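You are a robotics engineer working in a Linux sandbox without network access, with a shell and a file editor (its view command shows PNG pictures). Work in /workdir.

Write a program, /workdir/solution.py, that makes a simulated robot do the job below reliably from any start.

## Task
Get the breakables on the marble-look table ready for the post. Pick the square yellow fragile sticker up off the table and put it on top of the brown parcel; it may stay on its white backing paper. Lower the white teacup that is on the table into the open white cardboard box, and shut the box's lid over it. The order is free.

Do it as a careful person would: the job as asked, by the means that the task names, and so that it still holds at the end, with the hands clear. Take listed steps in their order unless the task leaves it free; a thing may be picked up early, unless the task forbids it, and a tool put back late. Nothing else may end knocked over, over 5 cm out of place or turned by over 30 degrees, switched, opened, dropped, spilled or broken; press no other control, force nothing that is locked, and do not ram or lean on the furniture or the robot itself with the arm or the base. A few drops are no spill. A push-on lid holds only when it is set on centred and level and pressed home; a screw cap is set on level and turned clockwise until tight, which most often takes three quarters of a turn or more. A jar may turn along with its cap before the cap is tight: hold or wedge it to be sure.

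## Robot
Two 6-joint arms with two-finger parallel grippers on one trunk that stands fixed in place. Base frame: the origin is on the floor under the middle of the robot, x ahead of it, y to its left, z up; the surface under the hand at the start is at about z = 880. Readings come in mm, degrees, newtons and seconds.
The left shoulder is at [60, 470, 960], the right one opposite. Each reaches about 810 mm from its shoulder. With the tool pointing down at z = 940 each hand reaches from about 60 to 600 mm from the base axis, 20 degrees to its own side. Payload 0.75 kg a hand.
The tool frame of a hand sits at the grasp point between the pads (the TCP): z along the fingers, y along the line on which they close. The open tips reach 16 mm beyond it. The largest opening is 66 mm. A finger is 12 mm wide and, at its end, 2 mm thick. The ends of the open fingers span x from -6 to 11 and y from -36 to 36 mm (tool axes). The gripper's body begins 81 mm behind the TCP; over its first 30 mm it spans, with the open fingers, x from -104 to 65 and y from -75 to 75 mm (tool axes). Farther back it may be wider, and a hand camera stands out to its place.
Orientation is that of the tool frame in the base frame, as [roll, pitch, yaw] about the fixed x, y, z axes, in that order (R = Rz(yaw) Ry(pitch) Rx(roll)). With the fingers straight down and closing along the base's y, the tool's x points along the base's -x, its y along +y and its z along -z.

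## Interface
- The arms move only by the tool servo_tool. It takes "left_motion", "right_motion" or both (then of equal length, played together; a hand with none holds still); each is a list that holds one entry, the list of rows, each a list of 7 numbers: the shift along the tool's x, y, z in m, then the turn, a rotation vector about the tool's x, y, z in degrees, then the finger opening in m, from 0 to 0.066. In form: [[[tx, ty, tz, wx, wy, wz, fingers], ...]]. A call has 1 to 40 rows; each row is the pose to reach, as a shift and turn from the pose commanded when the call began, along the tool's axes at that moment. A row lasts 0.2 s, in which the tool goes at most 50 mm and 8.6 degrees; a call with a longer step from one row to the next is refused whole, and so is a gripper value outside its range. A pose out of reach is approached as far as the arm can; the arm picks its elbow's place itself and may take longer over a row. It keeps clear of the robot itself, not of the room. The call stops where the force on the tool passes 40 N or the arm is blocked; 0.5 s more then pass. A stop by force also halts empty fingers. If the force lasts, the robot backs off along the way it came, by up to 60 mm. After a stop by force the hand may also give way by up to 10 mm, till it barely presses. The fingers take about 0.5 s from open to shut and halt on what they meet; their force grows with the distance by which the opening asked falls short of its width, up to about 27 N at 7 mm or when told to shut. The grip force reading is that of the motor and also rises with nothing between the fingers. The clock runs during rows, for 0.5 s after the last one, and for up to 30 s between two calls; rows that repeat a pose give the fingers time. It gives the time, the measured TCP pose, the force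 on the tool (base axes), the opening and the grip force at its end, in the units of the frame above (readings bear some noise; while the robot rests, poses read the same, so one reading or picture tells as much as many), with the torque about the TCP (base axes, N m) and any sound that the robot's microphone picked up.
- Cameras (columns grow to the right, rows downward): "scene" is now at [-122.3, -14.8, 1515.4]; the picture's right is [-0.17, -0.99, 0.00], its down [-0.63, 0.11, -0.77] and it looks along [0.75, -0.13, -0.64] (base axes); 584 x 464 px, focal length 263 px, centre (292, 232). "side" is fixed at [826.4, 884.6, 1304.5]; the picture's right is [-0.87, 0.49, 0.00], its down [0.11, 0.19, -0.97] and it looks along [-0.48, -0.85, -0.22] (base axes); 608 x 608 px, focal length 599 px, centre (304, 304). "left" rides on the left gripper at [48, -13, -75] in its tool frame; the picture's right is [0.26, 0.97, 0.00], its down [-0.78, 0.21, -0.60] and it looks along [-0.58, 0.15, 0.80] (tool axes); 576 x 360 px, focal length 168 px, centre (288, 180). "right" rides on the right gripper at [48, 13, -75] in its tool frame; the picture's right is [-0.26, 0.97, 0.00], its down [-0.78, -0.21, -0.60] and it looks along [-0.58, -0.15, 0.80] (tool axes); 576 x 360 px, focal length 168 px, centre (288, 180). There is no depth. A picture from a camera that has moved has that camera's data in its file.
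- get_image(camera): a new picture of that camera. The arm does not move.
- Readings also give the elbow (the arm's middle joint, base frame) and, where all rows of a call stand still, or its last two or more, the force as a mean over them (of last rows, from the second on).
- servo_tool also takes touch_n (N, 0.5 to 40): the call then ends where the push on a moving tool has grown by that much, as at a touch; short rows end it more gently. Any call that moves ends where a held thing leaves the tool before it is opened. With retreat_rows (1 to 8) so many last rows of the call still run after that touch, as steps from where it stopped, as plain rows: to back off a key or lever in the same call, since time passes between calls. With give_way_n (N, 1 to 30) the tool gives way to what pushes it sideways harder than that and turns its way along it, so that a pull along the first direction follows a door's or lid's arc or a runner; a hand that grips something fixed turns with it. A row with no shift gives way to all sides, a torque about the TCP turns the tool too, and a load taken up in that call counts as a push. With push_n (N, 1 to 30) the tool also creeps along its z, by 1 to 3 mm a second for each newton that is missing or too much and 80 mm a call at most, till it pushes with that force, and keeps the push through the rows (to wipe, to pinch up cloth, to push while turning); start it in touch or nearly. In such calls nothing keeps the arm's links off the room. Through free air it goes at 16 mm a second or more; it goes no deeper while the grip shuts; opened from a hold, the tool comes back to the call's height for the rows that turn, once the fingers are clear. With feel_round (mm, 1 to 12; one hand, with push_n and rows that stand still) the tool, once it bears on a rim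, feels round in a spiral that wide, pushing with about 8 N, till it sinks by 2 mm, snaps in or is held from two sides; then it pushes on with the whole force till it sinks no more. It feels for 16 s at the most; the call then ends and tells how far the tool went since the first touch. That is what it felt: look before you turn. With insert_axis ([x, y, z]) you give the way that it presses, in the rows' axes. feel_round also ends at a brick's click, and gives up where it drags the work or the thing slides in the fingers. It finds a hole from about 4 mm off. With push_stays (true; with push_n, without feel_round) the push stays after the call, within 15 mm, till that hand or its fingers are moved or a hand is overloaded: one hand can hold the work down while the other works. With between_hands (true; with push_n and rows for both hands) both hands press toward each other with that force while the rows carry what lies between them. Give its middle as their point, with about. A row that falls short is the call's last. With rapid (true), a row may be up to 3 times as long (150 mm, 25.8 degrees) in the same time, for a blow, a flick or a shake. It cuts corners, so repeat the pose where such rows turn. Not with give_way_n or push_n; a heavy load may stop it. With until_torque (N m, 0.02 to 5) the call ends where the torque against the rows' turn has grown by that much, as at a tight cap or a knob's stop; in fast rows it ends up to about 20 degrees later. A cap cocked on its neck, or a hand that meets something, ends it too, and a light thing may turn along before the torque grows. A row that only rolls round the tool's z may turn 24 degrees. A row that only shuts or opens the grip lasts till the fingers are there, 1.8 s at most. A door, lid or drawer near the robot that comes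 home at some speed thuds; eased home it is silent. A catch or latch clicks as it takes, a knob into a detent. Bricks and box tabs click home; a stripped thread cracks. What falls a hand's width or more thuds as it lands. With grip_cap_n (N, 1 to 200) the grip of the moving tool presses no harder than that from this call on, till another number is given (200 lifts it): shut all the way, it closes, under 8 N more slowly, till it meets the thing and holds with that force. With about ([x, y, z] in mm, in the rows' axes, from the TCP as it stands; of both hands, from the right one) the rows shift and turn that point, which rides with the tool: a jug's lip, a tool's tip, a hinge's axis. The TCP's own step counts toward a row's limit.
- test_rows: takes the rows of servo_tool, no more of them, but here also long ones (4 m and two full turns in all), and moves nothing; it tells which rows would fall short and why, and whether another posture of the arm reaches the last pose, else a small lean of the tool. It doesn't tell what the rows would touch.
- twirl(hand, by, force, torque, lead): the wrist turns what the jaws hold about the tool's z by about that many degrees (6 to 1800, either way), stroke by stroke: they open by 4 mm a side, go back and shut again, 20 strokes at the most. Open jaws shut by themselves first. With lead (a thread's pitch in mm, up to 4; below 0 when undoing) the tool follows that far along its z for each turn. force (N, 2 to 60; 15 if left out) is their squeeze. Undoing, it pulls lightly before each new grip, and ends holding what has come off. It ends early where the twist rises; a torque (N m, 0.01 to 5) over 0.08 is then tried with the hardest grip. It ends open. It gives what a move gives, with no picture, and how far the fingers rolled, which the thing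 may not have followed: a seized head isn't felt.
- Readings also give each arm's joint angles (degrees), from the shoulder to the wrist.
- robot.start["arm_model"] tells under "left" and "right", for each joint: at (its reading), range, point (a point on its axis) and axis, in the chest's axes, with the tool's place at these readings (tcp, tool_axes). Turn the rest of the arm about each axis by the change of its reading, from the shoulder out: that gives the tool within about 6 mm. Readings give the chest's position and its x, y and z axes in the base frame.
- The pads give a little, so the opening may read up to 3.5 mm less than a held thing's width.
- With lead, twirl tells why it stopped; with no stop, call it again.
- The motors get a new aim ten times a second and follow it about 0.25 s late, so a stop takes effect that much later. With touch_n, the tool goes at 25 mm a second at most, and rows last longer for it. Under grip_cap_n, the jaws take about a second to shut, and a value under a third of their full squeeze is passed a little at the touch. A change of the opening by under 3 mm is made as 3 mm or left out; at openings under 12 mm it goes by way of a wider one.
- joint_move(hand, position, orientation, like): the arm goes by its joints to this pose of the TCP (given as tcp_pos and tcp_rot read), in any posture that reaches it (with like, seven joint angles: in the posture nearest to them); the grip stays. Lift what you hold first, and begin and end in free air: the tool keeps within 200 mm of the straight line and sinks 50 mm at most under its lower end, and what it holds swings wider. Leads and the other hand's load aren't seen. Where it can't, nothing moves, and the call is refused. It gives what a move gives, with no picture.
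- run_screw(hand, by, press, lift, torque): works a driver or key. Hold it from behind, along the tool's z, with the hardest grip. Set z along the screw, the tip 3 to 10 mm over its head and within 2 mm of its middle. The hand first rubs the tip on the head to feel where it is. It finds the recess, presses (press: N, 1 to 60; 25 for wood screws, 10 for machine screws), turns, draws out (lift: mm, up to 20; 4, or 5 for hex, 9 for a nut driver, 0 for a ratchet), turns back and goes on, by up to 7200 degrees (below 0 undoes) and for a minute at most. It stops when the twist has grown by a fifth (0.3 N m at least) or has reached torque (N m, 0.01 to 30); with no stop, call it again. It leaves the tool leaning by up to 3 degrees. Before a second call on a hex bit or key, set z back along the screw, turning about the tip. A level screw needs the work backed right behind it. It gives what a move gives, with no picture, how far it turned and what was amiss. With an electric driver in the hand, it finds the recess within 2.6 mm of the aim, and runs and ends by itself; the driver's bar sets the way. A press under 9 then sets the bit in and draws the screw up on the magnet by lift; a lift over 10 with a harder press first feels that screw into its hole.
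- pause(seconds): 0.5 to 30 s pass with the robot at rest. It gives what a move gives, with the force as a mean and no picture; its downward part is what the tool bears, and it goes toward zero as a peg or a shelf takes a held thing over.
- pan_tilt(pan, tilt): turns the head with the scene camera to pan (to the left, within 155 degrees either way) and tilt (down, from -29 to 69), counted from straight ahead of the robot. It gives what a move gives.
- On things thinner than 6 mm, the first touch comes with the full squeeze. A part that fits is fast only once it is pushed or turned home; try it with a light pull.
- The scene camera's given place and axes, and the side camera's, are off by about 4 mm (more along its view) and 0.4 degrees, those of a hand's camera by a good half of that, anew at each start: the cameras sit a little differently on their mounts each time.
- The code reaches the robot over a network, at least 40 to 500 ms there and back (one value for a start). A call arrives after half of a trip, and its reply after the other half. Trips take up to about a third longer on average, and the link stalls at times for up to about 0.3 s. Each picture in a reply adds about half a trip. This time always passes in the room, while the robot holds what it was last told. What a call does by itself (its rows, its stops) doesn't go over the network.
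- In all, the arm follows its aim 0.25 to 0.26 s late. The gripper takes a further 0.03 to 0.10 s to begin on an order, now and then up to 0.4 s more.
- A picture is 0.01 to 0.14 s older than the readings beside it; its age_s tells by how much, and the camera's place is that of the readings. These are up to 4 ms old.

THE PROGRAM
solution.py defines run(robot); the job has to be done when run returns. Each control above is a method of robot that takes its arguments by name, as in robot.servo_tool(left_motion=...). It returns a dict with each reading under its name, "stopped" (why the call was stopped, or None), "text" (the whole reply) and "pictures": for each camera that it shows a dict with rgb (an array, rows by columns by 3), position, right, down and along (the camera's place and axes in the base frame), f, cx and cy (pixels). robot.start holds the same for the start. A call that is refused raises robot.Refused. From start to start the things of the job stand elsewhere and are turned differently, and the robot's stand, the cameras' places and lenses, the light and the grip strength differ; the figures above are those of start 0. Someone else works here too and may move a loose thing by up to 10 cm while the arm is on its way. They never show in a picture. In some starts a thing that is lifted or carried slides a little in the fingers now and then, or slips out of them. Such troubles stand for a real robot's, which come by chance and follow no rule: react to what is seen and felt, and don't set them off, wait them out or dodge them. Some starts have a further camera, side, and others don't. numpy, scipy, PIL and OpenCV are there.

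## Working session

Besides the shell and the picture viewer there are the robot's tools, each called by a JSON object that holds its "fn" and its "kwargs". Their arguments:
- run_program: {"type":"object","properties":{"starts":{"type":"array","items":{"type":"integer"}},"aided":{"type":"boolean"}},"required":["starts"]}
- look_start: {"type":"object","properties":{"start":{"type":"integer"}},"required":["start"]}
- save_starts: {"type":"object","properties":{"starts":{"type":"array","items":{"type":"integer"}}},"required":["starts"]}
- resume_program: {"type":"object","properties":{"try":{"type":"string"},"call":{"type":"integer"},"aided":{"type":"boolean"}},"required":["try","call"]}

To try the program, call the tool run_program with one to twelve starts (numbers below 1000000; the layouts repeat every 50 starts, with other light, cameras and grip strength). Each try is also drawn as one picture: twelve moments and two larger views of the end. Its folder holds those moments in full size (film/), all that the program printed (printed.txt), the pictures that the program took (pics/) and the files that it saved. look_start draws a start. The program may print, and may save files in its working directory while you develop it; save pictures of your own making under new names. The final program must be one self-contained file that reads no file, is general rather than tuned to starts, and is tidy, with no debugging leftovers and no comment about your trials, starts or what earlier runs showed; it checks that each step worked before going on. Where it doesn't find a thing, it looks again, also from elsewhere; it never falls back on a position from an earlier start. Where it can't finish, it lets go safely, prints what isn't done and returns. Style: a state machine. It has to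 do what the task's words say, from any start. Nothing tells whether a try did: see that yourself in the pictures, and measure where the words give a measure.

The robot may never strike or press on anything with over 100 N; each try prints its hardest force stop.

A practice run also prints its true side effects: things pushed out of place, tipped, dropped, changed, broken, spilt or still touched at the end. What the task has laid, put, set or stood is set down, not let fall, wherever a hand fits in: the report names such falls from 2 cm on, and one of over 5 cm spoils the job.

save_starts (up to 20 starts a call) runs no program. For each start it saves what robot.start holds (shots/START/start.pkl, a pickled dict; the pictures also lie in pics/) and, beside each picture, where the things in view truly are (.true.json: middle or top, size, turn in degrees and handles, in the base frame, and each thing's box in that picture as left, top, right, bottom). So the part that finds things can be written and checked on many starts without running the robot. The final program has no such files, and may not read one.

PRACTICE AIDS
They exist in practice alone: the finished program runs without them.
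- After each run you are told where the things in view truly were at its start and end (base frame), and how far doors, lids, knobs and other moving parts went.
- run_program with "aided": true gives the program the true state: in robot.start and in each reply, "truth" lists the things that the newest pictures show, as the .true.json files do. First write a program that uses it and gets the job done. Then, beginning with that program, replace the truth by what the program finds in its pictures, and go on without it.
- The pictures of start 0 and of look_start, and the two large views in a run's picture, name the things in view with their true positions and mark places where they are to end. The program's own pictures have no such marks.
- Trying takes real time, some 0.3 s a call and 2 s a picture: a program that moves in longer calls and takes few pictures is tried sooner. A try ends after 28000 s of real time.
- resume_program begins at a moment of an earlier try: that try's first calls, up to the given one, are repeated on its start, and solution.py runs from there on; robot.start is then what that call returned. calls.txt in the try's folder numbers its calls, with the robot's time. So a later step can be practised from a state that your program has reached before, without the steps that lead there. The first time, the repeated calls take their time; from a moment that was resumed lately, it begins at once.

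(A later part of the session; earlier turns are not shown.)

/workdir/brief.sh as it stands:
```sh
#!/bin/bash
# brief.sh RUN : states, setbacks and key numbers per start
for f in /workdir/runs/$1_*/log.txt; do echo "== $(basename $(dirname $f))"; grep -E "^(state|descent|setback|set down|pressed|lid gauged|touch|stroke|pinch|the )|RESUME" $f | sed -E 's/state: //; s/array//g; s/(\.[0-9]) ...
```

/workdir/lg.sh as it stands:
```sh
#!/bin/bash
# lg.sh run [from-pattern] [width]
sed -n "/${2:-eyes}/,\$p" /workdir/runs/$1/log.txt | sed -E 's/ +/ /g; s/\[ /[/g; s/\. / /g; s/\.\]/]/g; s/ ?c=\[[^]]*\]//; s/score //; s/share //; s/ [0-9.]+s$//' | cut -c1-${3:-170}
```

{"fn": "run_program", "kwargs": {"starts": [107,108,110,113,117,118,119,121,125,126,127,128], "aided": true}}

```text
start 107: the program ran to its end; ended at 198 s after 117 calls; force stops 0; side effects: none; picture: runs/027_start107/film.png
truly, at the start (base frame, mm): fragile sticker middle [500.0, 70.0, 883.0], its own corners [[548.0, 121.0, 884.0], [450.0, 116.0, 895.0], [452.0, 19.0, 884.0], [551.0, 23.0, 893.0]], 100% lying open; small parcel middle [450.0, 275.0, 927.0], turned 85.0 degrees; teacup middle [301.0, -147.0, 911.0], turned -175.0 degrees; white mailer box top [504.0, -251.0, 882.0], turned 165.0 degrees; white mailer box lid middle [483.0, -331.0, 1033.0], turned to 105.0 degrees (shut 0.0, open 115.0); mailer box middle [504.0, -251.0, 917.0], turned 165.0 degrees
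truly, at the end (base frame, mm): fragile sticker middle [458.0, 283.0, 979.0], its own corners [[429.0, 346.0, 975.0], [396.0, 256.0, 987.0], [486.0, 219.0, 987.0], [521.0, 312.0, 986.0]], 100% lying open; small parcel middle [450.0, 275.0, 927.0], turned 85.0 degrees; white mailer box lid middle [508.0, -236.0, 953.0], turned to -0.0 degrees (shut 0.0, open 115.0); white backing paper middle [458.0, 283.0, 979.0], its own corners [[428.0, 349.0, 975.0], [394.0, 255.0, 989.0], [487.0, 216.0, 988.0], [524.0, 313.0, 987.0]], 100% lying open; mailer box middle [505.0, -249.0, 917.0], turned 165.0 degrees
truly, parts that move: white mailer box lid turns from 0 (shut) to 115 (open) degrees: 105 at the start, -0 to 105 on the way, -0 at the end
all done

start 108: the program ran to its end; ended at 226 s after 116 calls; force stops 0; side effects: none; picture: runs/027_start108/film.png
truly, at the start (base frame, mm): fragile sticker middle [500.0, 20.0, 883.0], its own corners [[548.0, 71.0, 884.0], [450.0, 66.0, 895.0], [452.0, -31.0, 884.0], [551.0, -27.0, 893.0]], 100% lying open; small parcel middle [295.0, 150.0, 927.0], turned 180.0 degrees; teacup middle [363.0, -330.0, 911.0], turned -162.0 degrees; white mailer box top [547.0, -227.0, 882.0], turned 135.0 degrees; white mailer box lid middle [488.0, -286.0, 1033.0], turned to 105.0 degrees (shut 0.0, open 115.0); mailer box middle [547.0, -227.0, 917.0], turned 135.0 degrees; white backing paper middle [500.0, 20.0, 883.0], its own corners [[550.0, 73.0, 885.0], [448.0, 68.0, 895.0], [450.0, -33.0, 885.0], [553.0, -29.0, 894.0]], 100% lying open
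truly, at the end (base frame, mm): fragile sticker middle [290.0, 141.0, 982.0], its own corners [[346.0, 182.0, 994.0], [249.0, 192.0, 992.0], [233.0, 100.0, 974.0], [330.0, 85.0, 993.0]], 100% lying open; small parcel middle [297.0, 148.0, 927.0], turned 180.0 degrees; white mailer box lid middle [557.0, -217.0, 953.0], turned to -0.0 degrees (shut 0.0, open 115.0); white backing paper middle [290.0, 141.0, 982.0], its own corners [[349.0, 183.0, 995.0], [247.0, 193.0, 994.0], [231.0, 99.0, 974.0], [331.0, 83.0, 995.0]], 100% lying open
truly, parts that move: white mailer box lid turns from 0 (shut) to 115 (open) degrees: 105 at the start, 0 to 105 on the way, -0 at the end
all done

start 110: the program ran to its end; ended at 253 s after 128 calls; force stops 0; side effects: none; picture: runs/027_start110/film.png
truly, at the start (base frame, mm): fragile sticker middle [500.0, 20.0, 883.0], its own corners [[548.0, 71.0, 884.0], [450.0, 66.0, 895.0], [452.0, -31.0, 884.0], [551.0, -27.0, 893.0]], 100% lying open; small parcel middle [335.0, 83.0, 927.0], turned 171.0 degrees; teacup middle [287.0, -407.0, 911.0], turned 46.0 degrees; white mailer box top [458.0, -191.0, 882.0], turned -86.0 degrees; white mailer box lid middle [541.0, -186.0, 1033.0], turned to 105.0 degrees (shut 0.0, open 115.0); mailer box middle [458.0, -191.0, 917.0], turned -86.0 degrees
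truly, at the end (base frame, mm): fragile sticker middle [304.0, 159.0, 977.0], its own corners [[359.0, 201.0, 983.0], [261.0, 207.0, 992.0], [249.0, 116.0, 979.0], [347.0, 104.0, 984.0]], 100% lying open; small parcel middle [305.0, 162.0, 927.0], turned 172.0 degrees; white mailer box lid middle [445.0, -191.0, 953.0], turned to -0.0 degrees (shut 0.0, open 115.0); white backing paper middle [304.0, 159.0, 977.0], its own corners [[362.0, 203.0, 983.0], [260.0, 209.0, 993.0], [246.0, 114.0, 980.0], [348.0, 102.0, 985.0]], 100% lying open; mailer box middle [459.0, -190.0, 917.0], turned -86.0 degrees
truly, parts that move: white mailer box lid turns from 0 (shut) to 115 (open) degrees: 105 at the start, -0 to 105 on the way, -0 at the end
all done

start 113: the program ran to its end; ended at 284 s after 155 calls; force stops 0; side effects: mailer was pushed out of place; picture: runs/027_start113/film.png
truly, at the start (base frame, mm): fragile sticker middle [500.0, 70.0, 883.0], its own corners [[548.0, 121.0, 884.0], [450.0, 116.0, 895.0], [452.0, 19.0, 884.0], [551.0, 23.0, 893.0]], 100% lying open; small parcel middle [283.0, 135.0, 927.0], turned 73.0 degrees; teacup middle [269.0, -296.0, 911.0], turned 88.0 degrees; white mailer box top [392.0, -85.0, 882.0], turned 22.0 degrees; white mailer box lid middle [361.0, -8.0, 1033.0], turned to 105.0 degrees (shut 0.0, open 115.0); mailer box middle [392.0, -85.0, 917.0], turned 22.0 degrees; roll of warning tape middle [621.0, 490.0, 904.0], turned -90.0 degrees; white backing paper middle [500.0, 70.0, 883.0], its own corners [[550.0, 123.0, 885.0], [448.0, 118.0, 895.0], [450.0, 17.0, 885.0], [553.0, 21.0, 894.0]], 100% lying open
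truly, at the end (base frame, mm): fragile sticker middle [278.0, 140.0, 978.0], its own corners [[340.0, 173.0, 978.0], [248.0, 195.0, 998.0], [216.0, 107.0, 978.0], [310.0, 80.0, 987.0]], 100% lying open; small parcel middle [284.0, 133.0, 927.0], turned 73.0 degrees; white mailer box lid middle [305.0, -75.0, 953.0], turned to -0.0 degrees (shut 0.0, open 115.0); white backing paper middle [278.0, 140.0, 978.0], its own corners [[342.0, 175.0, 979.0], [247.0, 196.0, 1001.0], [213.0, 106.0, 979.0], [312.0, 77.0, 988.0]], 100% lying open
truly, parts that move: white mailer box lid turns from 0 (shut) to 115 (open) degrees: 105 at the start, -0 to 105 on the way, -0 at the end
all done

start 117: the program ran to its end; ended at 541 s after 253 calls; force stops 2, the hardest at 40 N; side effects: mailer tipped; mailer was pushed out of place; picture: runs/027_start117/film.png
truly, at the start (base frame, mm): fragile sticker middle [550.0, 70.0, 883.0], its own corners [[598.0, 121.0, 884.0], [500.0, 116.0, 895.0], [502.0, 19.0, 884.0], [601.0, 23.0, 893.0]], 100% lying open; small parcel middle [329.0, 28.0, 927.0], turned -144.0 degrees; teacup middle [350.0, -337.0, 911.0], turned 152.0 degrees; white mailer box top [594.0, -332.0, 882.0], turned -11.0 degrees; white mailer box lid middle [609.0, -250.0, 1033.0], turned to 105.0 degrees (shut 0.0, open 115.0); mailer box middle [594.0, -332.0, 917.0], turned -11.0 degrees
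truly, at the end (base frame, mm): fragile sticker middle [332.0, 21.0, 977.0], its own corners [[309.0, 87.0, 980.0], [271.0, -1.0, 993.0], [355.0, -45.0, 979.0], [397.0, 44.0, 986.0]], 100% lying open; small parcel middle [330.0, 29.0, 927.0], turned -144.0 degrees; teacup middle [632.0, -381.0, 925.0], turned -52.0 degrees; white mailer box lid middle [572.0, -395.0, 964.0], turned to 16.8 degrees (shut 0.0, open 115.0)
truly, parts that move: white mailer box lid turns from 0 (shut) to 115 (open) degrees: 105 at the start, -0 to 105 on the way, 16.8 at the end
setback: the box is not seen well enough
setback: the box is not seen well enough
setback: the right hand met something on its way
all done

start 118: the program ran to its end; ended at 288 s after 138 calls; force stops 0; side effects: none; picture: runs/027_start118/film.png
truly, at the start (base frame, mm): fragile sticker middle [550.0, 20.0, 883.0], its own corners [[598.0, 71.0, 884.0], [500.0, 66.0, 895.0], [502.0, -32.0, 884.0], [601.0, -27.0, 893.0]], 100% lying open; small parcel middle [326.0, 14.0, 927.0], turned 11.0 degrees; teacup middle [291.0, -426.0, 911.0], turned 178.0 degrees; white mailer box top [558.0, -444.0, 882.0], turned 29.0 degrees; white mailer box lid middle [518.0, -371.0, 1033.0], turned to 105.0 degrees (shut 0.0, open 115.0); mailer box middle [558.0, -444.0, 917.0], turned 29.0 degrees
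truly, at the end (base frame, mm): fragile sticker middle [332.0, 9.0, 977.0], its own corners [[374.0, 65.0, 980.0], [277.0, 48.0, 990.0], [290.0, -47.0, 979.0], [387.0, -32.0, 986.0]], 100% lying open; small parcel middle [325.0, 13.0, 927.0], turned 11.0 degrees; white mailer box lid middle [565.0, -456.0, 953.0], turned to -0.0 degrees (shut 0.0, open 115.0); mailer box middle [559.0, -444.0, 917.0], turned 29.0 degrees
truly, parts that move: white mailer box lid turns from 0 (shut) to 115 (open) degrees: 105 at the start, -0 to 105 on the way, -0 at the end
setback: the cup is not seen well enough
all done

start 119: the program ran to its end; ended at 211 s after 118 calls; force stops 0; side effects: none; picture: runs/027_start119/film.png
truly, at the start (base frame, mm): fragile sticker middle [500.0, 120.0, 883.0], its own corners [[548.0, 171.0, 884.0], [450.0, 166.0, 895.0], [452.0, 69.0, 884.0], [551.0, 73.0, 893.0]], 100% lying open; small parcel middle [306.0, 161.0, 927.0], turned 31.0 degrees; teacup middle [252.0, -241.0, 911.0], turned 148.0 degrees; white mailer box top [451.0, -124.0, 882.0], turned -10.0 degrees; white mailer box lid middle [466.0, -42.0, 1033.0], turned to 105.0 degrees (shut 0.0, open 115.0)
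truly, at the end (base frame, mm): fragile sticker middle [301.0, 158.0, 977.0], its own corners [[371.0, 151.0, 979.0], [307.0, 226.0, 987.0], [231.0, 166.0, 979.0], [294.0, 90.0, 986.0]], 100% lying open; small parcel middle [306.0, 160.0, 927.0], turned 30.0 degrees; white mailer box lid middle [449.0, -137.0, 953.0], turned to -0.0 degrees (shut 0.0, open 115.0); white backing paper middle [301.0, 158.0, 977.0], its own corners [[374.0, 150.0, 980.0], [307.0, 228.0, 988.0], [228.0, 167.0, 979.0], [294.0, 87.0, 987.0]], 100% lying open
truly, parts that move: white mailer box lid turns from 0 (shut) to 115 (open) degrees: 105 at the start, -0 to 105 on the way, -0 at the end
all done

start 121: the program ran to its end; ended at 216 s after 118 calls; force stops 0; side effects: none; picture: runs/027_start121/film.png
truly, at the start (base frame, mm): fragile sticker middle [500.0, 120.0, 883.0], its own corners [[548.0, 171.0, 884.0], [450.0, 166.0, 895.0], [452.0, 69.0, 884.0], [551.0, 73.0, 893.0]], 100% lying open; small parcel middle [275.0, 102.0, 927.0], turned -86.0 degrees; teacup middle [386.0, -272.0, 911.0], turned 175.0 degrees; white mailer box top [400.0, -106.0, 882.0], turned -11.0 degrees; white mailer box lid middle [416.0, -25.0, 1033.0], turned to 105.0 degrees (shut 0.0, open 115.0); mailer box middle [400.0, -106.0, 917.0], turned -11.0 degrees
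truly, at the end (base frame, mm): fragile sticker middle [271.0, 101.0, 977.0], its own corners [[334.0, 69.0, 980.0], [300.0, 161.0, 990.0], [208.0, 133.0, 979.0], [240.0, 39.0, 986.0]], 100% lying open; small parcel middle [276.0, 102.0, 927.0], turned -86.0 degrees; white mailer box lid middle [397.0, -120.0, 953.0], turned to -0.0 degrees (shut 0.0, open 115.0); white backing paper middle [271.0, 101.0, 977.0], its own corners [[336.0, 68.0, 980.0], [301.0, 163.0, 991.0], [206.0, 134.0, 979.0], [239.0, 37.0, 987.0]], 100% lying open
truly, parts that move: white mailer box lid turns from 0 (shut) to 115 (open) degrees: 105 at the start, -0 to 105 on the way, -0 at the end
all done

start 125: the program ran to its end; ended at 344 s after 168 calls; force stops 0; side effects: none; picture: runs/027_start125/film.png
truly, at the start (base frame, mm): fragile sticker middle [500.0, 120.0, 883.0], its own corners [[548.0, 171.0, 884.0], [450.0, 166.0, 895.0], [452.0, 69.0, 884.0], [551.0, 73.0, 893.0]], 100% lying open; small parcel middle [284.0, 103.0, 927.0], turned 36.0 degrees; teacup middle [345.0, -328.0, 911.0], turned 169.0 degrees; white mailer box lid middle [455.0, -89.0, 1033.0], turned to 105.0 degrees (shut 0.0, open 115.0); mailer box middle [536.0, -107.0, 917.0], turned 78.0 degrees
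truly, at the end (base frame, mm): fragile sticker middle [275.0, 101.0, 977.0], its own corners [[345.0, 97.0, 982.0], [276.0, 167.0, 990.0], [205.0, 105.0, 979.0], [272.0, 32.0, 985.0]], 100% lying open; small parcel middle [284.0, 103.0, 927.0], turned 36.0 degrees; white mailer box lid middle [550.0, -110.0, 953.0], turned to -0.0 degrees (shut 0.0, open 115.0); white backing paper middle [275.0, 101.0, 977.0], its own corners [[348.0, 97.0, 982.0], [276.0, 169.0, 990.0], [202.0, 105.0, 980.0], [271.0, 29.0, 986.0]], 100% lying open
truly, parts that move: white mailer box lid turns from 0 (shut) to 115 (open) degrees: 105 at the start, -0 to 105 on the way, -0 at the end
setback: the right arm met something on its way
setback: the right arm met something on its way
all done

start 126: the program ran to its end; ended at 261 s after 134 calls; force stops 0; side effects: none; picture: runs/027_start126/film.png
truly, at the start (base frame, mm): fragile sticker middle [500.0, 70.0, 883.0], its own corners [[548.0, 121.0, 884.0], [450.0, 116.0, 895.0], [452.0, 19.0, 884.0], [551.0, 23.0, 893.0]], 100% lying open; small parcel middle [360.0, 236.0, 927.0], turned -10.0 degrees; teacup middle [349.0, -146.0, 911.0], turned 85.0 degrees; white mailer box lid middle [429.0, -141.0, 1033.0], turned to 105.0 degrees (shut 0.0, open 115.0); mailer box middle [503.0, -178.0, 917.0], turned 63.0 degrees
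truly, at the end (base frame, mm): fragile sticker middle [360.0, 221.0, 977.0], its own corners [[420.0, 259.0, 980.0], [323.0, 277.0, 989.0], [301.0, 184.0, 979.0], [398.0, 163.0, 986.0]], 100% lying open; small parcel middle [361.0, 235.0, 927.0], turned -10.0 degrees; white mailer box lid middle [515.0, -184.0, 953.0], turned to -0.0 degrees (shut 0.0, open 115.0); white backing paper middle [360.0, 221.0, 977.0], its own corners [[422.0, 260.0, 980.0], [322.0, 278.0, 991.0], [298.0, 182.0, 979.0], [399.0, 161.0, 987.0]], 100% lying open
truly, parts that move: white mailer box lid turns from 0 (shut) to 115 (open) degrees: 105 at the start, -0 to 105 on the way, -0 at the end
all done

start 127: the program ran to its end; ended at 316 s after 176 calls; force stops 0; side effects: mailer was pushed out of place; picture: runs/027_start127/film.png
truly, at the start (base frame, mm): fragile sticker middle [500.0, 20.0, 883.0], its own corners [[548.0, 71.0, 884.0], [450.0, 66.0, 895.0], [452.0, -31.0, 884.0], [551.0, -27.0, 893.0]], 100% lying open; small parcel middle [332.0, 27.0, 927.0], turned -88.0 degrees; teacup middle [308.0, -412.0, 911.0], turned 137.0 degrees; white mailer box top [504.0, -273.0, 882.0], turned -27.0 degrees; white mailer box lid middle [541.0, -199.0, 1033.0], turned to 105.0 degrees (shut 0.0, open 115.0); mailer box middle [504.0, -273.0, 917.0], turned -27.0 degrees
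truly, at the end (base frame, mm): fragile sticker middle [334.0, 20.0, 977.0], its own corners [[395.0, 56.0, 980.0], [299.0, 74.0, 993.0], [274.0, -16.0, 979.0], [370.0, -39.0, 986.0]], 100% lying open; small parcel middle [332.0, 28.0, 927.0], turned -88.0 degrees; white mailer box lid middle [396.0, -301.0, 953.0], turned to -0.0 degrees (shut 0.0, open 115.0); mailer box middle [397.0, -287.0, 917.0], turned -6.0 degrees
truly, parts that move: white mailer box lid turns from 0 (shut) to 115 (open) degrees: 105 at the start, -0 to 105 on the way, -0 at the end
setback: the sticker is not seen well enough
all done

start 128: the program ran to its end; ended at 241 s after 131 calls; force stops 0; side effects: none; picture: runs/027_start128/film.png
truly, at the start (base frame, mm): fragile sticker middle [500.0, 20.0, 883.0], its own corners [[548.0, 71.0, 884.0], [450.0, 66.0, 895.0], [452.0, -31.0, 884.0], [551.0, -27.0, 893.0]], 100% lying open; small parcel middle [332.0, 178.0, 927.0], turned 179.0 degrees; teacup middle [328.0, -419.0, 911.0], turned -74.0 degrees; white mailer box top [531.0, -338.0, 882.0], turned -174.0 degrees; white mailer box lid middle [540.0, -421.0, 1033.0], turned to 105.0 degrees (shut 0.0, open 115.0); mailer box middle [531.0, -338.0, 917.0], turned -174.0 degrees
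truly, at the end (base frame, mm): fragile sticker middle [337.0, 180.0, 978.0], its own corners [[388.0, 131.0, 978.0], [378.0, 223.0, 999.0], [287.0, 229.0, 979.0], [289.0, 130.0, 987.0]], 100% lying open; small parcel middle [332.0, 177.0, 927.0], turned 179.0 degrees; white mailer box lid middle [536.0, -323.0, 953.0], turned to -0.0 degrees (shut 0.0, open 115.0); white backing paper middle [337.0, 180.0, 978.0], its own corners [[390.0, 129.0, 979.0], [379.0, 224.0, 1002.0], [285.0, 231.0, 979.0], [288.0, 128.0, 989.0]], 99% lying open; mailer box middle [537.0, -337.0, 917.0], turned -174.0 degrees
truly, parts that move: white mailer box lid turns from 0 (shut) to 115 (open) degrees: 105 at the start, -0 to 105.1 on the way, -0 at the end
all done
```

```bash
cd /workdir; ./brief.sh 027 60 | grep -A1 -E "start(113|117|127|125|118)"
```

```text
== 027_start113
survey;choose;find_box;find_handle;take_cup;descent [299.7 -0 0.3 -14.5 -1.3 36.4 1.3];carry_cup;lower_cup;set down at 2.4;check_cup;push_lid;stroke right 0 [-45 118 0.] [ 0.8 0 -0.5] 105.0 0;pressed at 1.6;check_lid;lid gauged 18.0;push_lid;stroke right 0 [ 0 118 0.] [ 0.2 -0.1 -1 ] 18.0 0;pressed at -0.9;check_lid;lid gauged 0.0;survey;choose;find_parcel;find_sticker;pinch left 0, 0, -90, 45, 0 'left', [ 50., 0., -20.], [-0.4,;slide_sticker;touch 3.5;find_sticker;pinch left 0, 0, -90, 45, 0 None;take_sticker;touch 1.4;carry_sticker;lay_sticker;touch 3.7;touch 4.3;check_sticker;choose;
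== 027_start117
survey;choose;find_box;find_handle;take_cup;descent [ 60 0.8 -0.6 9 1.5 146.7 15.3];carry_cup;lower_cup;set down at 3.6;check_cup;push_lid;stroke right 0 [-45 118 0.] [ 0.7 -0.4 -0.5] 105.0 0;pressed at 2.9;check_lid;lid gauged 87.0;push_lid;stroke right 0 [ 0 118 0.] [ 0.5 -0.3 -0.8] 87.0 0;check_lid;setback: the box is not seen well enough;recover;survey;choose;check_lid;lid gauged 18.0;push_lid;stroke right 0 [-45 118 0.] [ 0.8 0 -0.5] 18.0 0;check_lid;setback: the box is not seen well enough;recover;survey;choose;check_lid;lid gauged 6.0;push_lid;stroke right 0 [ 0 118 0.] [ 0.3 0.2 -0.9] 6.0 0;check_lid;lid gauged 6.0;push_lid;stroke right 0 [ 0 118 0.] [ 0.2 0.1 -1 ] 6.0 0;check_lid;lid gauged 21.0;push_lid;stroke right 0 [ 0 118 0.] [ 0.3 0.2 -0.9] 21.0 0;check_lid;lid gauged 15.0;push_lid;stroke right 0 [ 0 118 0.] [ 0.1 0.2 -1 ] 15.0 0;check_lid;lid gauged 6.0;push_lid;stroke right 0 [ 0 118 0.] [ 0.3 0.2 -0.9] 6.0 0;check_lid;lid gauged 6.0;push_lid;stroke right 0 [ 0 118 0.] [ 0.2 0.1 -1 ] 6.0 0;pressed at 50.8;setback: the right hand met something on its way;recover;survey;choose;check_lid;lid gauged 12.0;push_lid;stroke right 0 [ 0 118 0.] [ 0.2 0.1 -1 ] 12.0 0;pressed at 23.9;check_lid;lid gauged 0.0;survey;choose;find_parcel;find_sticker;pinch left 0, -15, 90, 45, 0 None;take_sticker;touch 2.2;carry_sticker;lay_sticker;touch 2.8;touch 7.4;check_sticker;choose;
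== 027_start118
survey;choose;find_box;find_handle;setback: the cup is not seen well enough;recover;survey;choose;find_box;find_handle;take_cup;descent [ 60 2.3 -0.1 13.6 1 146.8 10.7];find_handle;take_cup;descent [ 60 2.4 -0.2 15.1 -0.3 145.3 9.1];carry_cup;lower_cup;set down at 2.0;check_cup;push_lid;stroke right 0 [ 0 118 0.] [ 0.2 -0.3 -0.9] 105.0 0;pressed at 2.3;check_lid;lid gauged 0.0;survey;choose;find_parcel;find_sticker;pinch left 0, -15, -90, 45, 0 None;take_sticker;touch 2.5;carry_sticker;lay_sticker;touch 3.0;touch 4.4;check_sticker;choose;
--
== 027_start125
survey;choose;find_box;find_handle;take_cup;descent [150.6 8.4 -0 9.4 -5 44.2 13.2];carry_cup;setback: the right arm met something on its way;recover;the cup has slipped out of the fingers;survey;choose;find_box;find_handle;take_cup;descent [153.5 7.8 -0.2 10.1 -5.6 44.7 11.3];carry_cup;setback: the right arm met something on its way;recover;the cup has slipped out of the fingers;survey;choose;find_box;find_handle;take_cup;descent [ 60 8.2 -0.7 7.4 2.2 145.3 27.1];carry_cup;lower_cup;set down at -2.2;check_cup;push_lid;stroke right 0 [ 0 118 0.] [ 0.6 0 -0.8] 105.0 0;pressed at 5.1;check_lid;lid gauged 0.0;survey;choose;find_parcel;find_sticker;pinch left 0, -30, -90, 45, 0 None;take_sticker;touch 2.9;carry_sticker;lay_sticker;touch 3.0;touch 6.9;check_sticker;choose;
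--
== 027_start127
survey;choose;find_box;find_handle;take_cup;descent [300 0.1 1 -11.8 -0.9 36.1 9.3];carry_cup;lower_cup;set down at 14.8;check_cup;push_lid;stroke right 0 [-45 118 0.] [ 0.7 -0.4 -0.5] 105.0 0;pressed at 0.4;check_lid;lid gauged 21.0;push_lid;stroke right 0 [ 0 118 0.] [-0.1 -0.2 -1 ] 21.0 0;check_lid;lid gauged 21.0;push_lid;stroke right 0 [ 0 118 0.] [-0 -0.2 -1 ] 21.0 0;pressed at -3.6;check_lid;lid gauged 0.0;survey;choose;find_parcel;find_sticker;setback: the sticker is not seen well enough;recover;survey;choose;find_parcel;find_sticker;pinch left 0, -30, -90, 45, 0 'left', [25., 75., 0.], [-0.4,;slide_sticker;touch 4.6;find_sticker;pinch left 0, -15, -90, 45, 0 None;take_sticker;touch 4.0;carry_sticker;lay_sticker;touch 4.0;touch 4.7;check_sticker;choose;
```

```bash
cd /workdir && ./lg.sh 027_start113 "state: push_lid" 175 | grep -vE "sight \w+ (parcel|sticker|tape|cup)" | sed '/state: find_parcel/q' | head -70
```

```text
state: push_lid
stroke right 0 [-45 118 0] [0.8 0 -0.5] 105.0 0
 [r t: 102.7] n=42 p=[240.5 25.8 1085.3] q=[89 40 50 -59 89 -31] F=[0.6 26.6 4 ] w=3.9 
 sight right box [389.6 -84.4 22.2] 0.84 0.72 err [-2.4 1 0.5] chg [-0.1 -0.5 0.2 0.3 -0.2 -0.6]
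 [r t: 105.3] n=4 p=[262.5 22.4 1072.9] q=[86 40 53 -58 86 -30] F=[0.4 23.1 4.8] w=3.9 
 [r t: 106.2] n=1 p=[264 20.7 1072.5] q=[86 39 54 -58 85 -29] F=[0 26 3.9] w=3.9 
 [r t: 107.1] n=1 p=[264.9 20.5 1079 ] q=[86 38 54 -58 84 -29] F=[0 24.7 4 ] w=3.9 
 [r t: 108.5] n=4 p=[285.6 17.1 1065.9] q=[83 39 56 -58 82 -29] F=[0.1 4.2 5.3] w=3.9 
 TRUTH y=62 t=0 | c=[392,-85,917] y=22 t=0 | lid 105.0
 [r t: 115.9] n=32 p=[353.4 -145 995 ] q=[69 17 103 -69 58 -11] F=[0.1 3.6 7 ] w=3.9 
 TRUTH y=62 t=0 | c=[392,-85,917] y=22 t=0 | lid 10.6
 [r t: 117.5] n=3 p=[356.5 -148.8 991.1] q=[68 17 104 -70 57 -10] F=[-1.2 4.7 5.6] w=3.9 
 [r t: 118.8] n=3 p=[355 -150.3 986.3] q=[69 17 105 -70 57 -10] F=[1.6 4 6.8] w=3.9 
 [r t: 120.0] n=3 p=[355.2 -149.9 978.8] q=[69 18 105 -71 57 -8] F=[0.1 3.9 6.7] w=3.9 
 [r t: 121.3] n=3 p=[355.4 -150 975.5] q=[69 18 106 -71 57 -8] F=[0.3 3.3 6.6] w=3.9 
 [r t: 122.6] n=3 p=[355.7 -150 973.3] q=[69 19 106 -72 57 -7] F=[-1.3 -4.2 8.6] w=3.6 
 [r t: 123.9] n=3 p=[356.5 -149.1 971.2] q=[69 19 106 -73 57 -6] F=[-2 -0.9 11.8] w=3.2 
 [r t: 125.1] n=3 p=[357.5 -148.4 971 ] q=[69 19 106 -74 56 -5] F=[-1.1 -0.4 17.1] w=3.1 
pressed at 1.614212729408905
 [r t: 126.4] n=3 p=[353 -148 986.6] q=[69 17 105 -70 57 -11] F=[1.3 -1.3 -10.8] w=4.1 
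 [r t: 128.7] n=8 p=[306.7 -145.8 1021.2] q=[77 12 104 -65 66 -14] F=[2.1 -2.6 -12.6] w=4.1 
 TRUTH y=63 t=4 | c=[345,-86,922] y=22 t=4 | lid 24.6
state: check_lid
 [r t: 130.8] n=5 p=[294.2 -109.1 1060.9] q=[73 7 95 -44 57 -49] F=[-1.7 -1 -10.6] w=66.0 
 sight right box NONE [290.1 -68.5 40.4]
 sight scene box NONE [290.8 -67.8 40 ]
 [r t: 140.4] n=24 p=[380.9 -197.9 1120.6] q=[30 9 75 24 76 -22] F=[-14.4 -6.9 -11 ] w=66.0 
 sight right box* [297 -60.5 23.2] 0.90 0.56 err [-2.4 2.3 0.2] chg [0 0.2 0.2 -0.2 -0 -0 ]
lid gauged 18.0
state: push_lid
stroke right 0 [0 118 0] [0.2 -0.1 -1 ] 18.0 0
 [r t: 152.9] n=29 p=[297.2 -86.7 1085.4] q=[63 31 48 -10 101 -119] F=[-8.9 -19.5 -13.1] w=3.1 
 sight right box [296.5 -61.6 23.2] 0.84 0.65 err [-2.9 1.2 0.2] chg [0 0.4 -0.3 0.1 -0.5 -0.1]
 [r t: 155.4] n=4 p=[301.1 -89.8 1057.9] q=[62 29 56 -10 95 -119] F=[9 20 8.8] w=3.1 
 [r t: 156.9] n=4 p=[305.4 -95.4 1033.1] q=[61 29 61 -10 91 -119] F=[7.8 18.9 6.3] w=3.1 
 TRUTH y=56 t=0 | c=[300,-63,917] y=23 t=0 | lid 18.1
 [r t: 158.4] n=3 p=[309.7 -106.6 996 ] q=[60 28 70 -10 83 -119] F=[9.9 19.5 4.3] w=3.1 
 TRUTH y=56 t=0 | c=[300,-63,917] y=23 t=0 | lid 10.8
 [r t: 159.9] n=3 p=[311.1 -109.3 987.6] q=[60 28 71 -10 81 -119] F=[3.2 6.6 6.8] w=3.1 
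 [r t: 161.2] n=3 p=[312.5 -111.3 986.9] q=[59 28 72 -10 81 -118] F=[1.6 0.4 5.2] w=3.1 
 [r t: 162.4] n=3 p=[312.7 -110.4 982.4] q=[59 28 72 -10 80 -119] F=[3.4 4 7.1] w=3.1 
 [r t: 163.7] n=3 p=[312.3 -110.5 976.1] q=[59 28 73 -10 79 -119] F=[2.3 4.4 6.7] w=3.1 
 [r t: 165.0] n=3 p=[312.7 -109.7 973.7] q=[60 28 73 -10 78 -118] F=[5 9.4 17.1] w=2.6 
 [r t: 166.2] n=3 p=[312.7 -109.6 973.5] q=[60 28 74 -11 78 -118] F=[4.9 9.4 18.9] w=2.6 
 [r t: 167.5] n=3 p=[312.8 -109.6 973.5] q=[60 28 74 -11 78 -118] F=[3 8.5 21.4] w=2.4 
pressed at -0.9250089571754643
 [r t: 168.8] n=3 p=[312.4 -108.5 989.9] q=[60 28 70 -10 83 -119] F=[-8.6 -16.3 -7 ] w=3.1 
 [r t: 171.1] n=8 p=[303.5 -103 1051.9] q=[61 27 59 -10 93 -119] F=[-1 -3.6 -9.9] w=3.1 
 TRUTH y=23 t=0 | lid -0.0
state: check_lid
 [r t: 175.3] n=15 p=[180.5 -58.9 1043.3] q=[93 23 78 -45 84 -140] F=[-0.7 18.1 2.9] w=65.8 
 sight right box [296.8 -62.1 23.2] 0.86 0.93 err [-2.6 0.8 0.2] chg [0.2 -0.2 -0.3 -0.2 0.3 -0 ]
lid gauged 0.0
state: survey
 [r t: 188.7] n=51 p=[277.7 -473.1 1201 ] q=[-1 -9 72 1 117 -1] F=[-0.4 1.3 -9.2] w=65.8 
 sight scene box [299.9 -64.4 23.2] 0.80 1.00 err [0.5 -1.6 0.2] chg 0
state: choose
state: find_parcel
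```

```bash
cd /workdir && ls runs/027_start113/pics | grep png | tr '\n' ' ' | cut -c1-1500; echo; ls runs/027_start127/pics | grep -E "side.png" | tr '\n' ' '; echo; ls runs/027_start117/pics | grep -E "side.png" | tr '\n' ' '; cat crop.py; grep -h "^stroke" runs/02[347]*/log.txt | awk '{print}' | sed -E 's/ +/ /g' | sort | uniq -c | sort -rn | head -50
```

```text
000_left.png 000_right.png 000_scene.png 000_side.png 002_scene.png 005_right.png 006_scene.png 008_right.png 009_scene.png 012_right.png 013_scene.png 015_right.png 016_scene.png 025_side.png 028_right.png 029_scene.png 031_side.png 047_side.png 050_side.png 054_right.png 055_scene.png 059_right.png 060_scene.png 065_side.png 068_side.png 079_side.png 082_right.png 083_scene.png 085_right.png 086_scene.png 089_right.png 090_scene.png 093_side.png 095_side.png 107_side.png 109_right.png 110_scene.png 114_scene.png 116_left.png 117_scene.png 119_left.png 120_scene.png 122_left.png 123_scene.png 129_side.png 131_side.png 135_left.png 136_scene.png 138_left.png 139_scene.png 141_left.png 142_scene.png 156_left.png 157_scene.png 158_side.png 172_left.png 173_scene.png 

000_side.png 026_side.png 032_side.png 046_side.png 049_side.png 063_side.png 066_side.png 076_side.png 093_side.png 095_side.png 109_side.png 150_side.png 152_side.png 179_side.png 
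000_side.png 026_side.png 033_side.png 048_side.png 052_side.png 065_side.png 068_side.png 078_side.png 187_side.png 188_side.png 209_side.png 211_side.png 218_side.png 251_side.png import sys,glob,cv2,numpy as np,json
# crop.py run x y z half w names...
run=glob.glob(f'/workdir/runs/{sys.argv[1]}')[0]; A=list(map(float,sys.argv[2:6])); w=int(sys.argv[6]); ims=[]
for n in sys.argv[7:]:
    f=glob.glob(f'{run}/pics/{n}*.png')[0]; im=cv2.imread(f); im=(255*(im/im.max())**0.65).astype(np.uint8)
    d=json.load(open(f[:-4]+'.json')); v=np.array(A[:3])-d['position']; z=v@d['along']; cx=d['cx']+d['f']*(v@d['right'])/z; cy=d['cy']+d['f']*(v@d['down'])/z; k=w/(2*A[3]*d['f']/z)
    im=cv2.warpAffine(im,np.array([[k,0,w/2-k*cx],[0,k,w*.4-k*cy]]),(w,int(w*.8)),flags=cv2.INTER_CUBIC); cv2.putText(im,n,(4,14),0,.5,(0,255,255)); ims.append(im)
n=max(1400//w,1); ims+=[0*ims[0]]*(-len(ims)%n if len(ims)>n else 0)
cv2.imwrite('/workdir/tmp.png',np.vstack([np.hstack(ims[i:i+n]) for i in range(0,len(ims),n)]))
      3 stroke right 0 [-45. 118. 0.] [ 0.7 -0.4 -0.5] 105.0 0
      3 stroke right 0 [ 0. 118. 0.] [ 0.2 -0.3 -0.9] 105.0 0
      2 stroke right 0 [ 0. 118. 0.] [-0. -0.2 -1. ] 21.0 0
      2 stroke right 0 [ 0. 118. 0.] [ 0.6 0.4 -0.7] 105.0 0
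      2 stroke right 0 [ 0. 118. 0.] [ 0.3 0.5 -0.8] 105.0 0
      2 stroke right 0 [ 0. 118. 0.] [ 0.3 0.2 -0.9] 6.0 0
      2 stroke right 0 [ 0. 118. 0.] [ 0.2 0.3 -0.9] 105.0 0
      2 stroke right 0 [ 0. 118. 0.] [ 0.2 0.1 -1. ] 6.0 0
      2 stroke left 0 [-45. 118. 0.] [ 0.4 -0.6 -0.7] 105.0 0
      2 stroke left 0 [ 0. 118. 0.] [ 0.4 -0.6 -0.7] 105.0 0
      1 stroke right 1 [-64. 65. 0.] [ 0.7 -0.7 -0.3] 105.0 70
      1 stroke right 1 [-64. 118. 0.] [ 0.7 -0.7 -0.3] 105.0 45
      1 stroke right 1 [-64. 118. 0.] [ 0.5 -0.1 -0.8] 72.0 45
      1 stroke right 0 [-45. 118. 0.] [ 0.8 0. -0.5] 18.0 0
      1 stroke right 0 [-45. 118. 0.] [ 0.8 0. -0.5] 105.0 0
      1 stroke right 0 [-45. 118. 0.] [ 0.6 -0.4 -0.7] 108.0 0
      1 stroke right 0 [-45. 118. 0.] [ 0.6 -0.4 -0.7] 105.0 0
      1 stroke right 0 [ 0. 118. 0.] [-0.1 -0.2 -1. ] 21.0 0
      1 stroke right 0 [ 0. 118. 0.] [ 0.6 0. -0.8] 108.0 0
      1 stroke right 0 [ 0. 118. 0.] [ 0.6 0. -0.8] 105.0 0
      1 stroke right 0 [ 0. 118. 0.] [ 0.5 -0.3 -0.8] 87.0 0
      1 stroke right 0 [ 0. 118. 0.] [ 0.5 -0.3 -0.8] 105.0 0
      1 stroke right 0 [ 0. 118. 0.] [ 0.4 0.6 -0.7] 105.0 0
      1 stroke right 0 [ 0. 118. 0.] [ 0.4 0. -0.9] 45.0 0
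      1 stroke right 0 [ 0. 118. 0.] [ 0.4 0. -0.9] 105.0 0
      1 stroke right 0 [ 0. 118. 0.] [ 0.3 0.2 -0.9] 21.0 0
      1 stroke right 0 [ 0. 118. 0.] [ 0.3 0.2 -0.9] 105.0 0
      1 stroke right 0 [ 0. 118. 0.] [ 0.2 0.1 -1. ] 45.0 0
      1 stroke right 0 [ 0. 118. 0.] [ 0.2 0.1 -1. ] 12.0 0
      1 stroke right 0 [ 0. 118. 0.] [ 0.2 0. -1. ] 42.0 0
      1 stroke right 0 [ 0. 118. 0.] [ 0.2 -0.1 -1. ] 18.0 0
      1 stroke right 0 [ 0. 118. 0.] [ 0.1 0.2 -1. ] 15.0 0
      1 stroke right 0 [ 0. 118. 0.] [ 0. 0.8 -0.5] 105.0 0
      1 stroke right 0 [ 0. 118. 0.] [ 0. 0.4 -0.9] 105.0 0
      1 stroke right -1 [ 64. 118. 0.] [ 0. 0.9 -0.3] 105.0 45
```

```bash
cd /workdir && for s in 117 127; do ./lg.sh 027_start$s "state: push_lid" 150 | grep -vE "sight \w+ (parcel|sticker|tape|cup)" | sed '/lid gauged/q' | tail -22; done
```

```text
 [r t: 101.4] n=32 p=[533.1 -365.7 994 ] q=[30 22 97 -70 51 -17] F=[2 2.3 6.1] w=3.5 
 TRUTH y=133 t=0 | c=[594,-332,917] y=-11 t=0 | lid 9.9
 [r t: 102.6] n=3 p=[531.8 -370.5 989.5] q=[29 22 98 -71 51 -16] F=[0.8 2 5.2] w=3.5 
 [r t: 103.8] n=3 p=[531.5 -369.6 983.9] q=[30 22 98 -72 50 -15] F=[1.9 1.9 5 ] w=3.5 
 [r t: 105.1] n=3 p=[530.2 -370.5 978 ] q=[30 23 100 -74 50 -13] F=[1.8 2.2 5.3] w=3.5 
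 [r t: 106.3] n=3 p=[530.1 -371.3 974.4] q=[30 23 100 -73 50 -12] F=[-11.3 -3.5 5.5] w=3.2 ['heard: thud']
 [r t: 107.4] n=3 p=[531.5 -371.3 974.2] q=[30 23 100 -74 50 -12] F=[-3.5 1 10.1] w=3.2 
 [r t: 108.6] n=3 p=[532.9 -370.9 972.4] q=[30 24 100 -75 50 -11] F=[-3.5 -0.3 12.1] w=3.0 
pressed at 2.9985621298516207
 [r t: 109.8] n=3 p=[529.9 -366.8 988.4] q=[30 22 98 -71 50 -16] F=[0.3 -2.4 -9.9] w=3.8 
 [r t: 111.7] n=7 p=[491.9 -343.5 1023.9] q=[36 15 99 -66 58 -19] F=[13.1 8.3 -3.2] w=3.8 
 TRUTH y=132 t=4 | c=[552,-308,925] y=-11 t=4 | lid 22.1
state: check_lid
 [r t: 116.4] n=19 p=[494.3 -321.6 1114.6] q=[28 17 66 -21 77 14] F=[-12.4 -4.6 -11.4] w=65.6 
 sight right box NONE [572.5 -321.4 -44.5]
 sight scene box NONE [572.6 -321.5 -45.5]
 [r t: 124.5] n=18 p=[562.5 -446.2 1050.3] q=[-14 35 59 45 85 29] F=[-17.7 5.6 -5.9] w=65.6 
 sight right box NONE [598.9 -394.9 -153.4]
 sight scene box NONE [598.9 -394.9 -153.4]
 [r t: 134.7] n=27 p=[490.4 -222.5 1083.8] q=[46 37 49 -45 95 149] F=[-6 -6.1 -2.2] w=65.6 
 sight right box* [639.4 -461 13.6] 0.64 0.66 err [41.4 -68.1 167.1] chg [-0.1 -0.6 -0.5 -0.5 -0.4 0.5]
lid gauged 87.0
stroke right 0 [-45 118 0] [0.7 -0.4 -0.5] 105.0 0
 [r t: 91.9] n=43 p=[474.4 -99.5 1087 ] q=[60 49 36 -58 93 -36] F=[-0.7 -0.8 3.5] w=4.6 
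 sight right box [504 -280.4 333 ] 0.80 0.57 err [0.3 -8.4 -0.2] chg [-0 0.1 0 -0.3 -0.2 0.7]
 [r t: 94.3] n=5 p=[497.1 -110.8 1070 ] q=[57 49 39 -58 89 -34] F=[13.6 21.5 4.5] w=4.6 
 [r t: 95.8] n=4 p=[517.1 -124.2 1061.7] q=[54 49 40 -58 86 -34] F=[11.7 15.7 5.1] w=4.6 
 TRUTH y=14 t=0 | c=[504,-272,917] y=-27 t=0 | lid 105.0
 [r t: 102.9] n=32 p=[428.5 -296.7 988.8] q=[49 16 105 -66 65 -7] F=[0.1 2.7 6.1] w=4.6 
 TRUTH y=14 t=0 | c=[504,-272,917] y=-27 t=0 | lid 7.8
 [r t: 104.3] n=3 p=[426.7 -299.8 979.4] q=[49 17 107 -67 65 -5] F=[0.2 1.7 7.2] w=4.6 
 [r t: 105.5] n=3 p=[426.1 -300.7 975.1] q=[49 17 108 -67 64 -4] F=[1 1.5 6.6] w=4.6 
 [r t: 106.7] n=3 p=[429.1 -297.3 973.1] q=[49 18 107 -68 64 -3] F=[1.3 1.4 6.1] w=4.6 
 [r t: 107.9] n=3 p=[429.2 -297.3 972.2] q=[49 18 107 -68 64 -3] F=[-2.4 -2.7 8.7] w=4.2 
 [r t: 109.1] n=3 p=[429.2 -297.7 970.3] q=[49 18 108 -69 64 -2] F=[-1.8 2.1 11.7] w=3.9 
 [r t: 110.4] n=3 p=[429.9 -297.9 969.8] q=[49 18 108 -70 64 -1] F=[-3.8 3.4 16.7] w=3.5 
pressed at 0.42296632023567327
 [r t: 111.6] n=3 p=[431.9 -295.3 993.5] q=[49 17 104 -66 66 -8] F=[1.3 1.4 -10.3] w=4.6 
 [r t: 113.6] n=7 p=[391.5 -273.7 1020.3] q=[57 13 103 -62 74 -9] F=[1.8 0.2 -11 ] w=4.8 
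 TRUTH y=14 t=3 | c=[461,-254,923] y=-27 t=3 | lid 22.9
state: check_lid
 [r t: 115.8] n=6 p=[402.8 -266 1064.9] q=[47 1 100 -43 57 -18] F=[1 2.3 -8.9] w=65.9 
 sight right box* [407.8 -325.2 328.5] 0.60 0.45 err [-42.6 -102.3 -11.2] chg [0.1 -0.1 0.3 0.1 -0 0.1]
lid gauged 21.0
```

```bash
cd /workdir && python3 crop.py 027_start113 360 -100 990 170 460 068_side 079_side 082_right && cp tmp.png a.png && python3 crop.py 027_start127 470 -270 990 170 460 066_side 076_side && cp tmp.png b.png && python3 crop.py 027_start117 570 -330 990 170 460 068_side 078_side && python3 -c "
import cv2,numpy as np
ims=[cv2.imread(f) for f in('a.png','b.png','tmp.png')]
w=max(i.shape[1] for i in ims); cv2.imwrite('o.png',np.vstack([np.pad(i,((0,0),(0,w-i.shape[1]),(0,0))) for i in ims]))"
```

```text
(no output)
```

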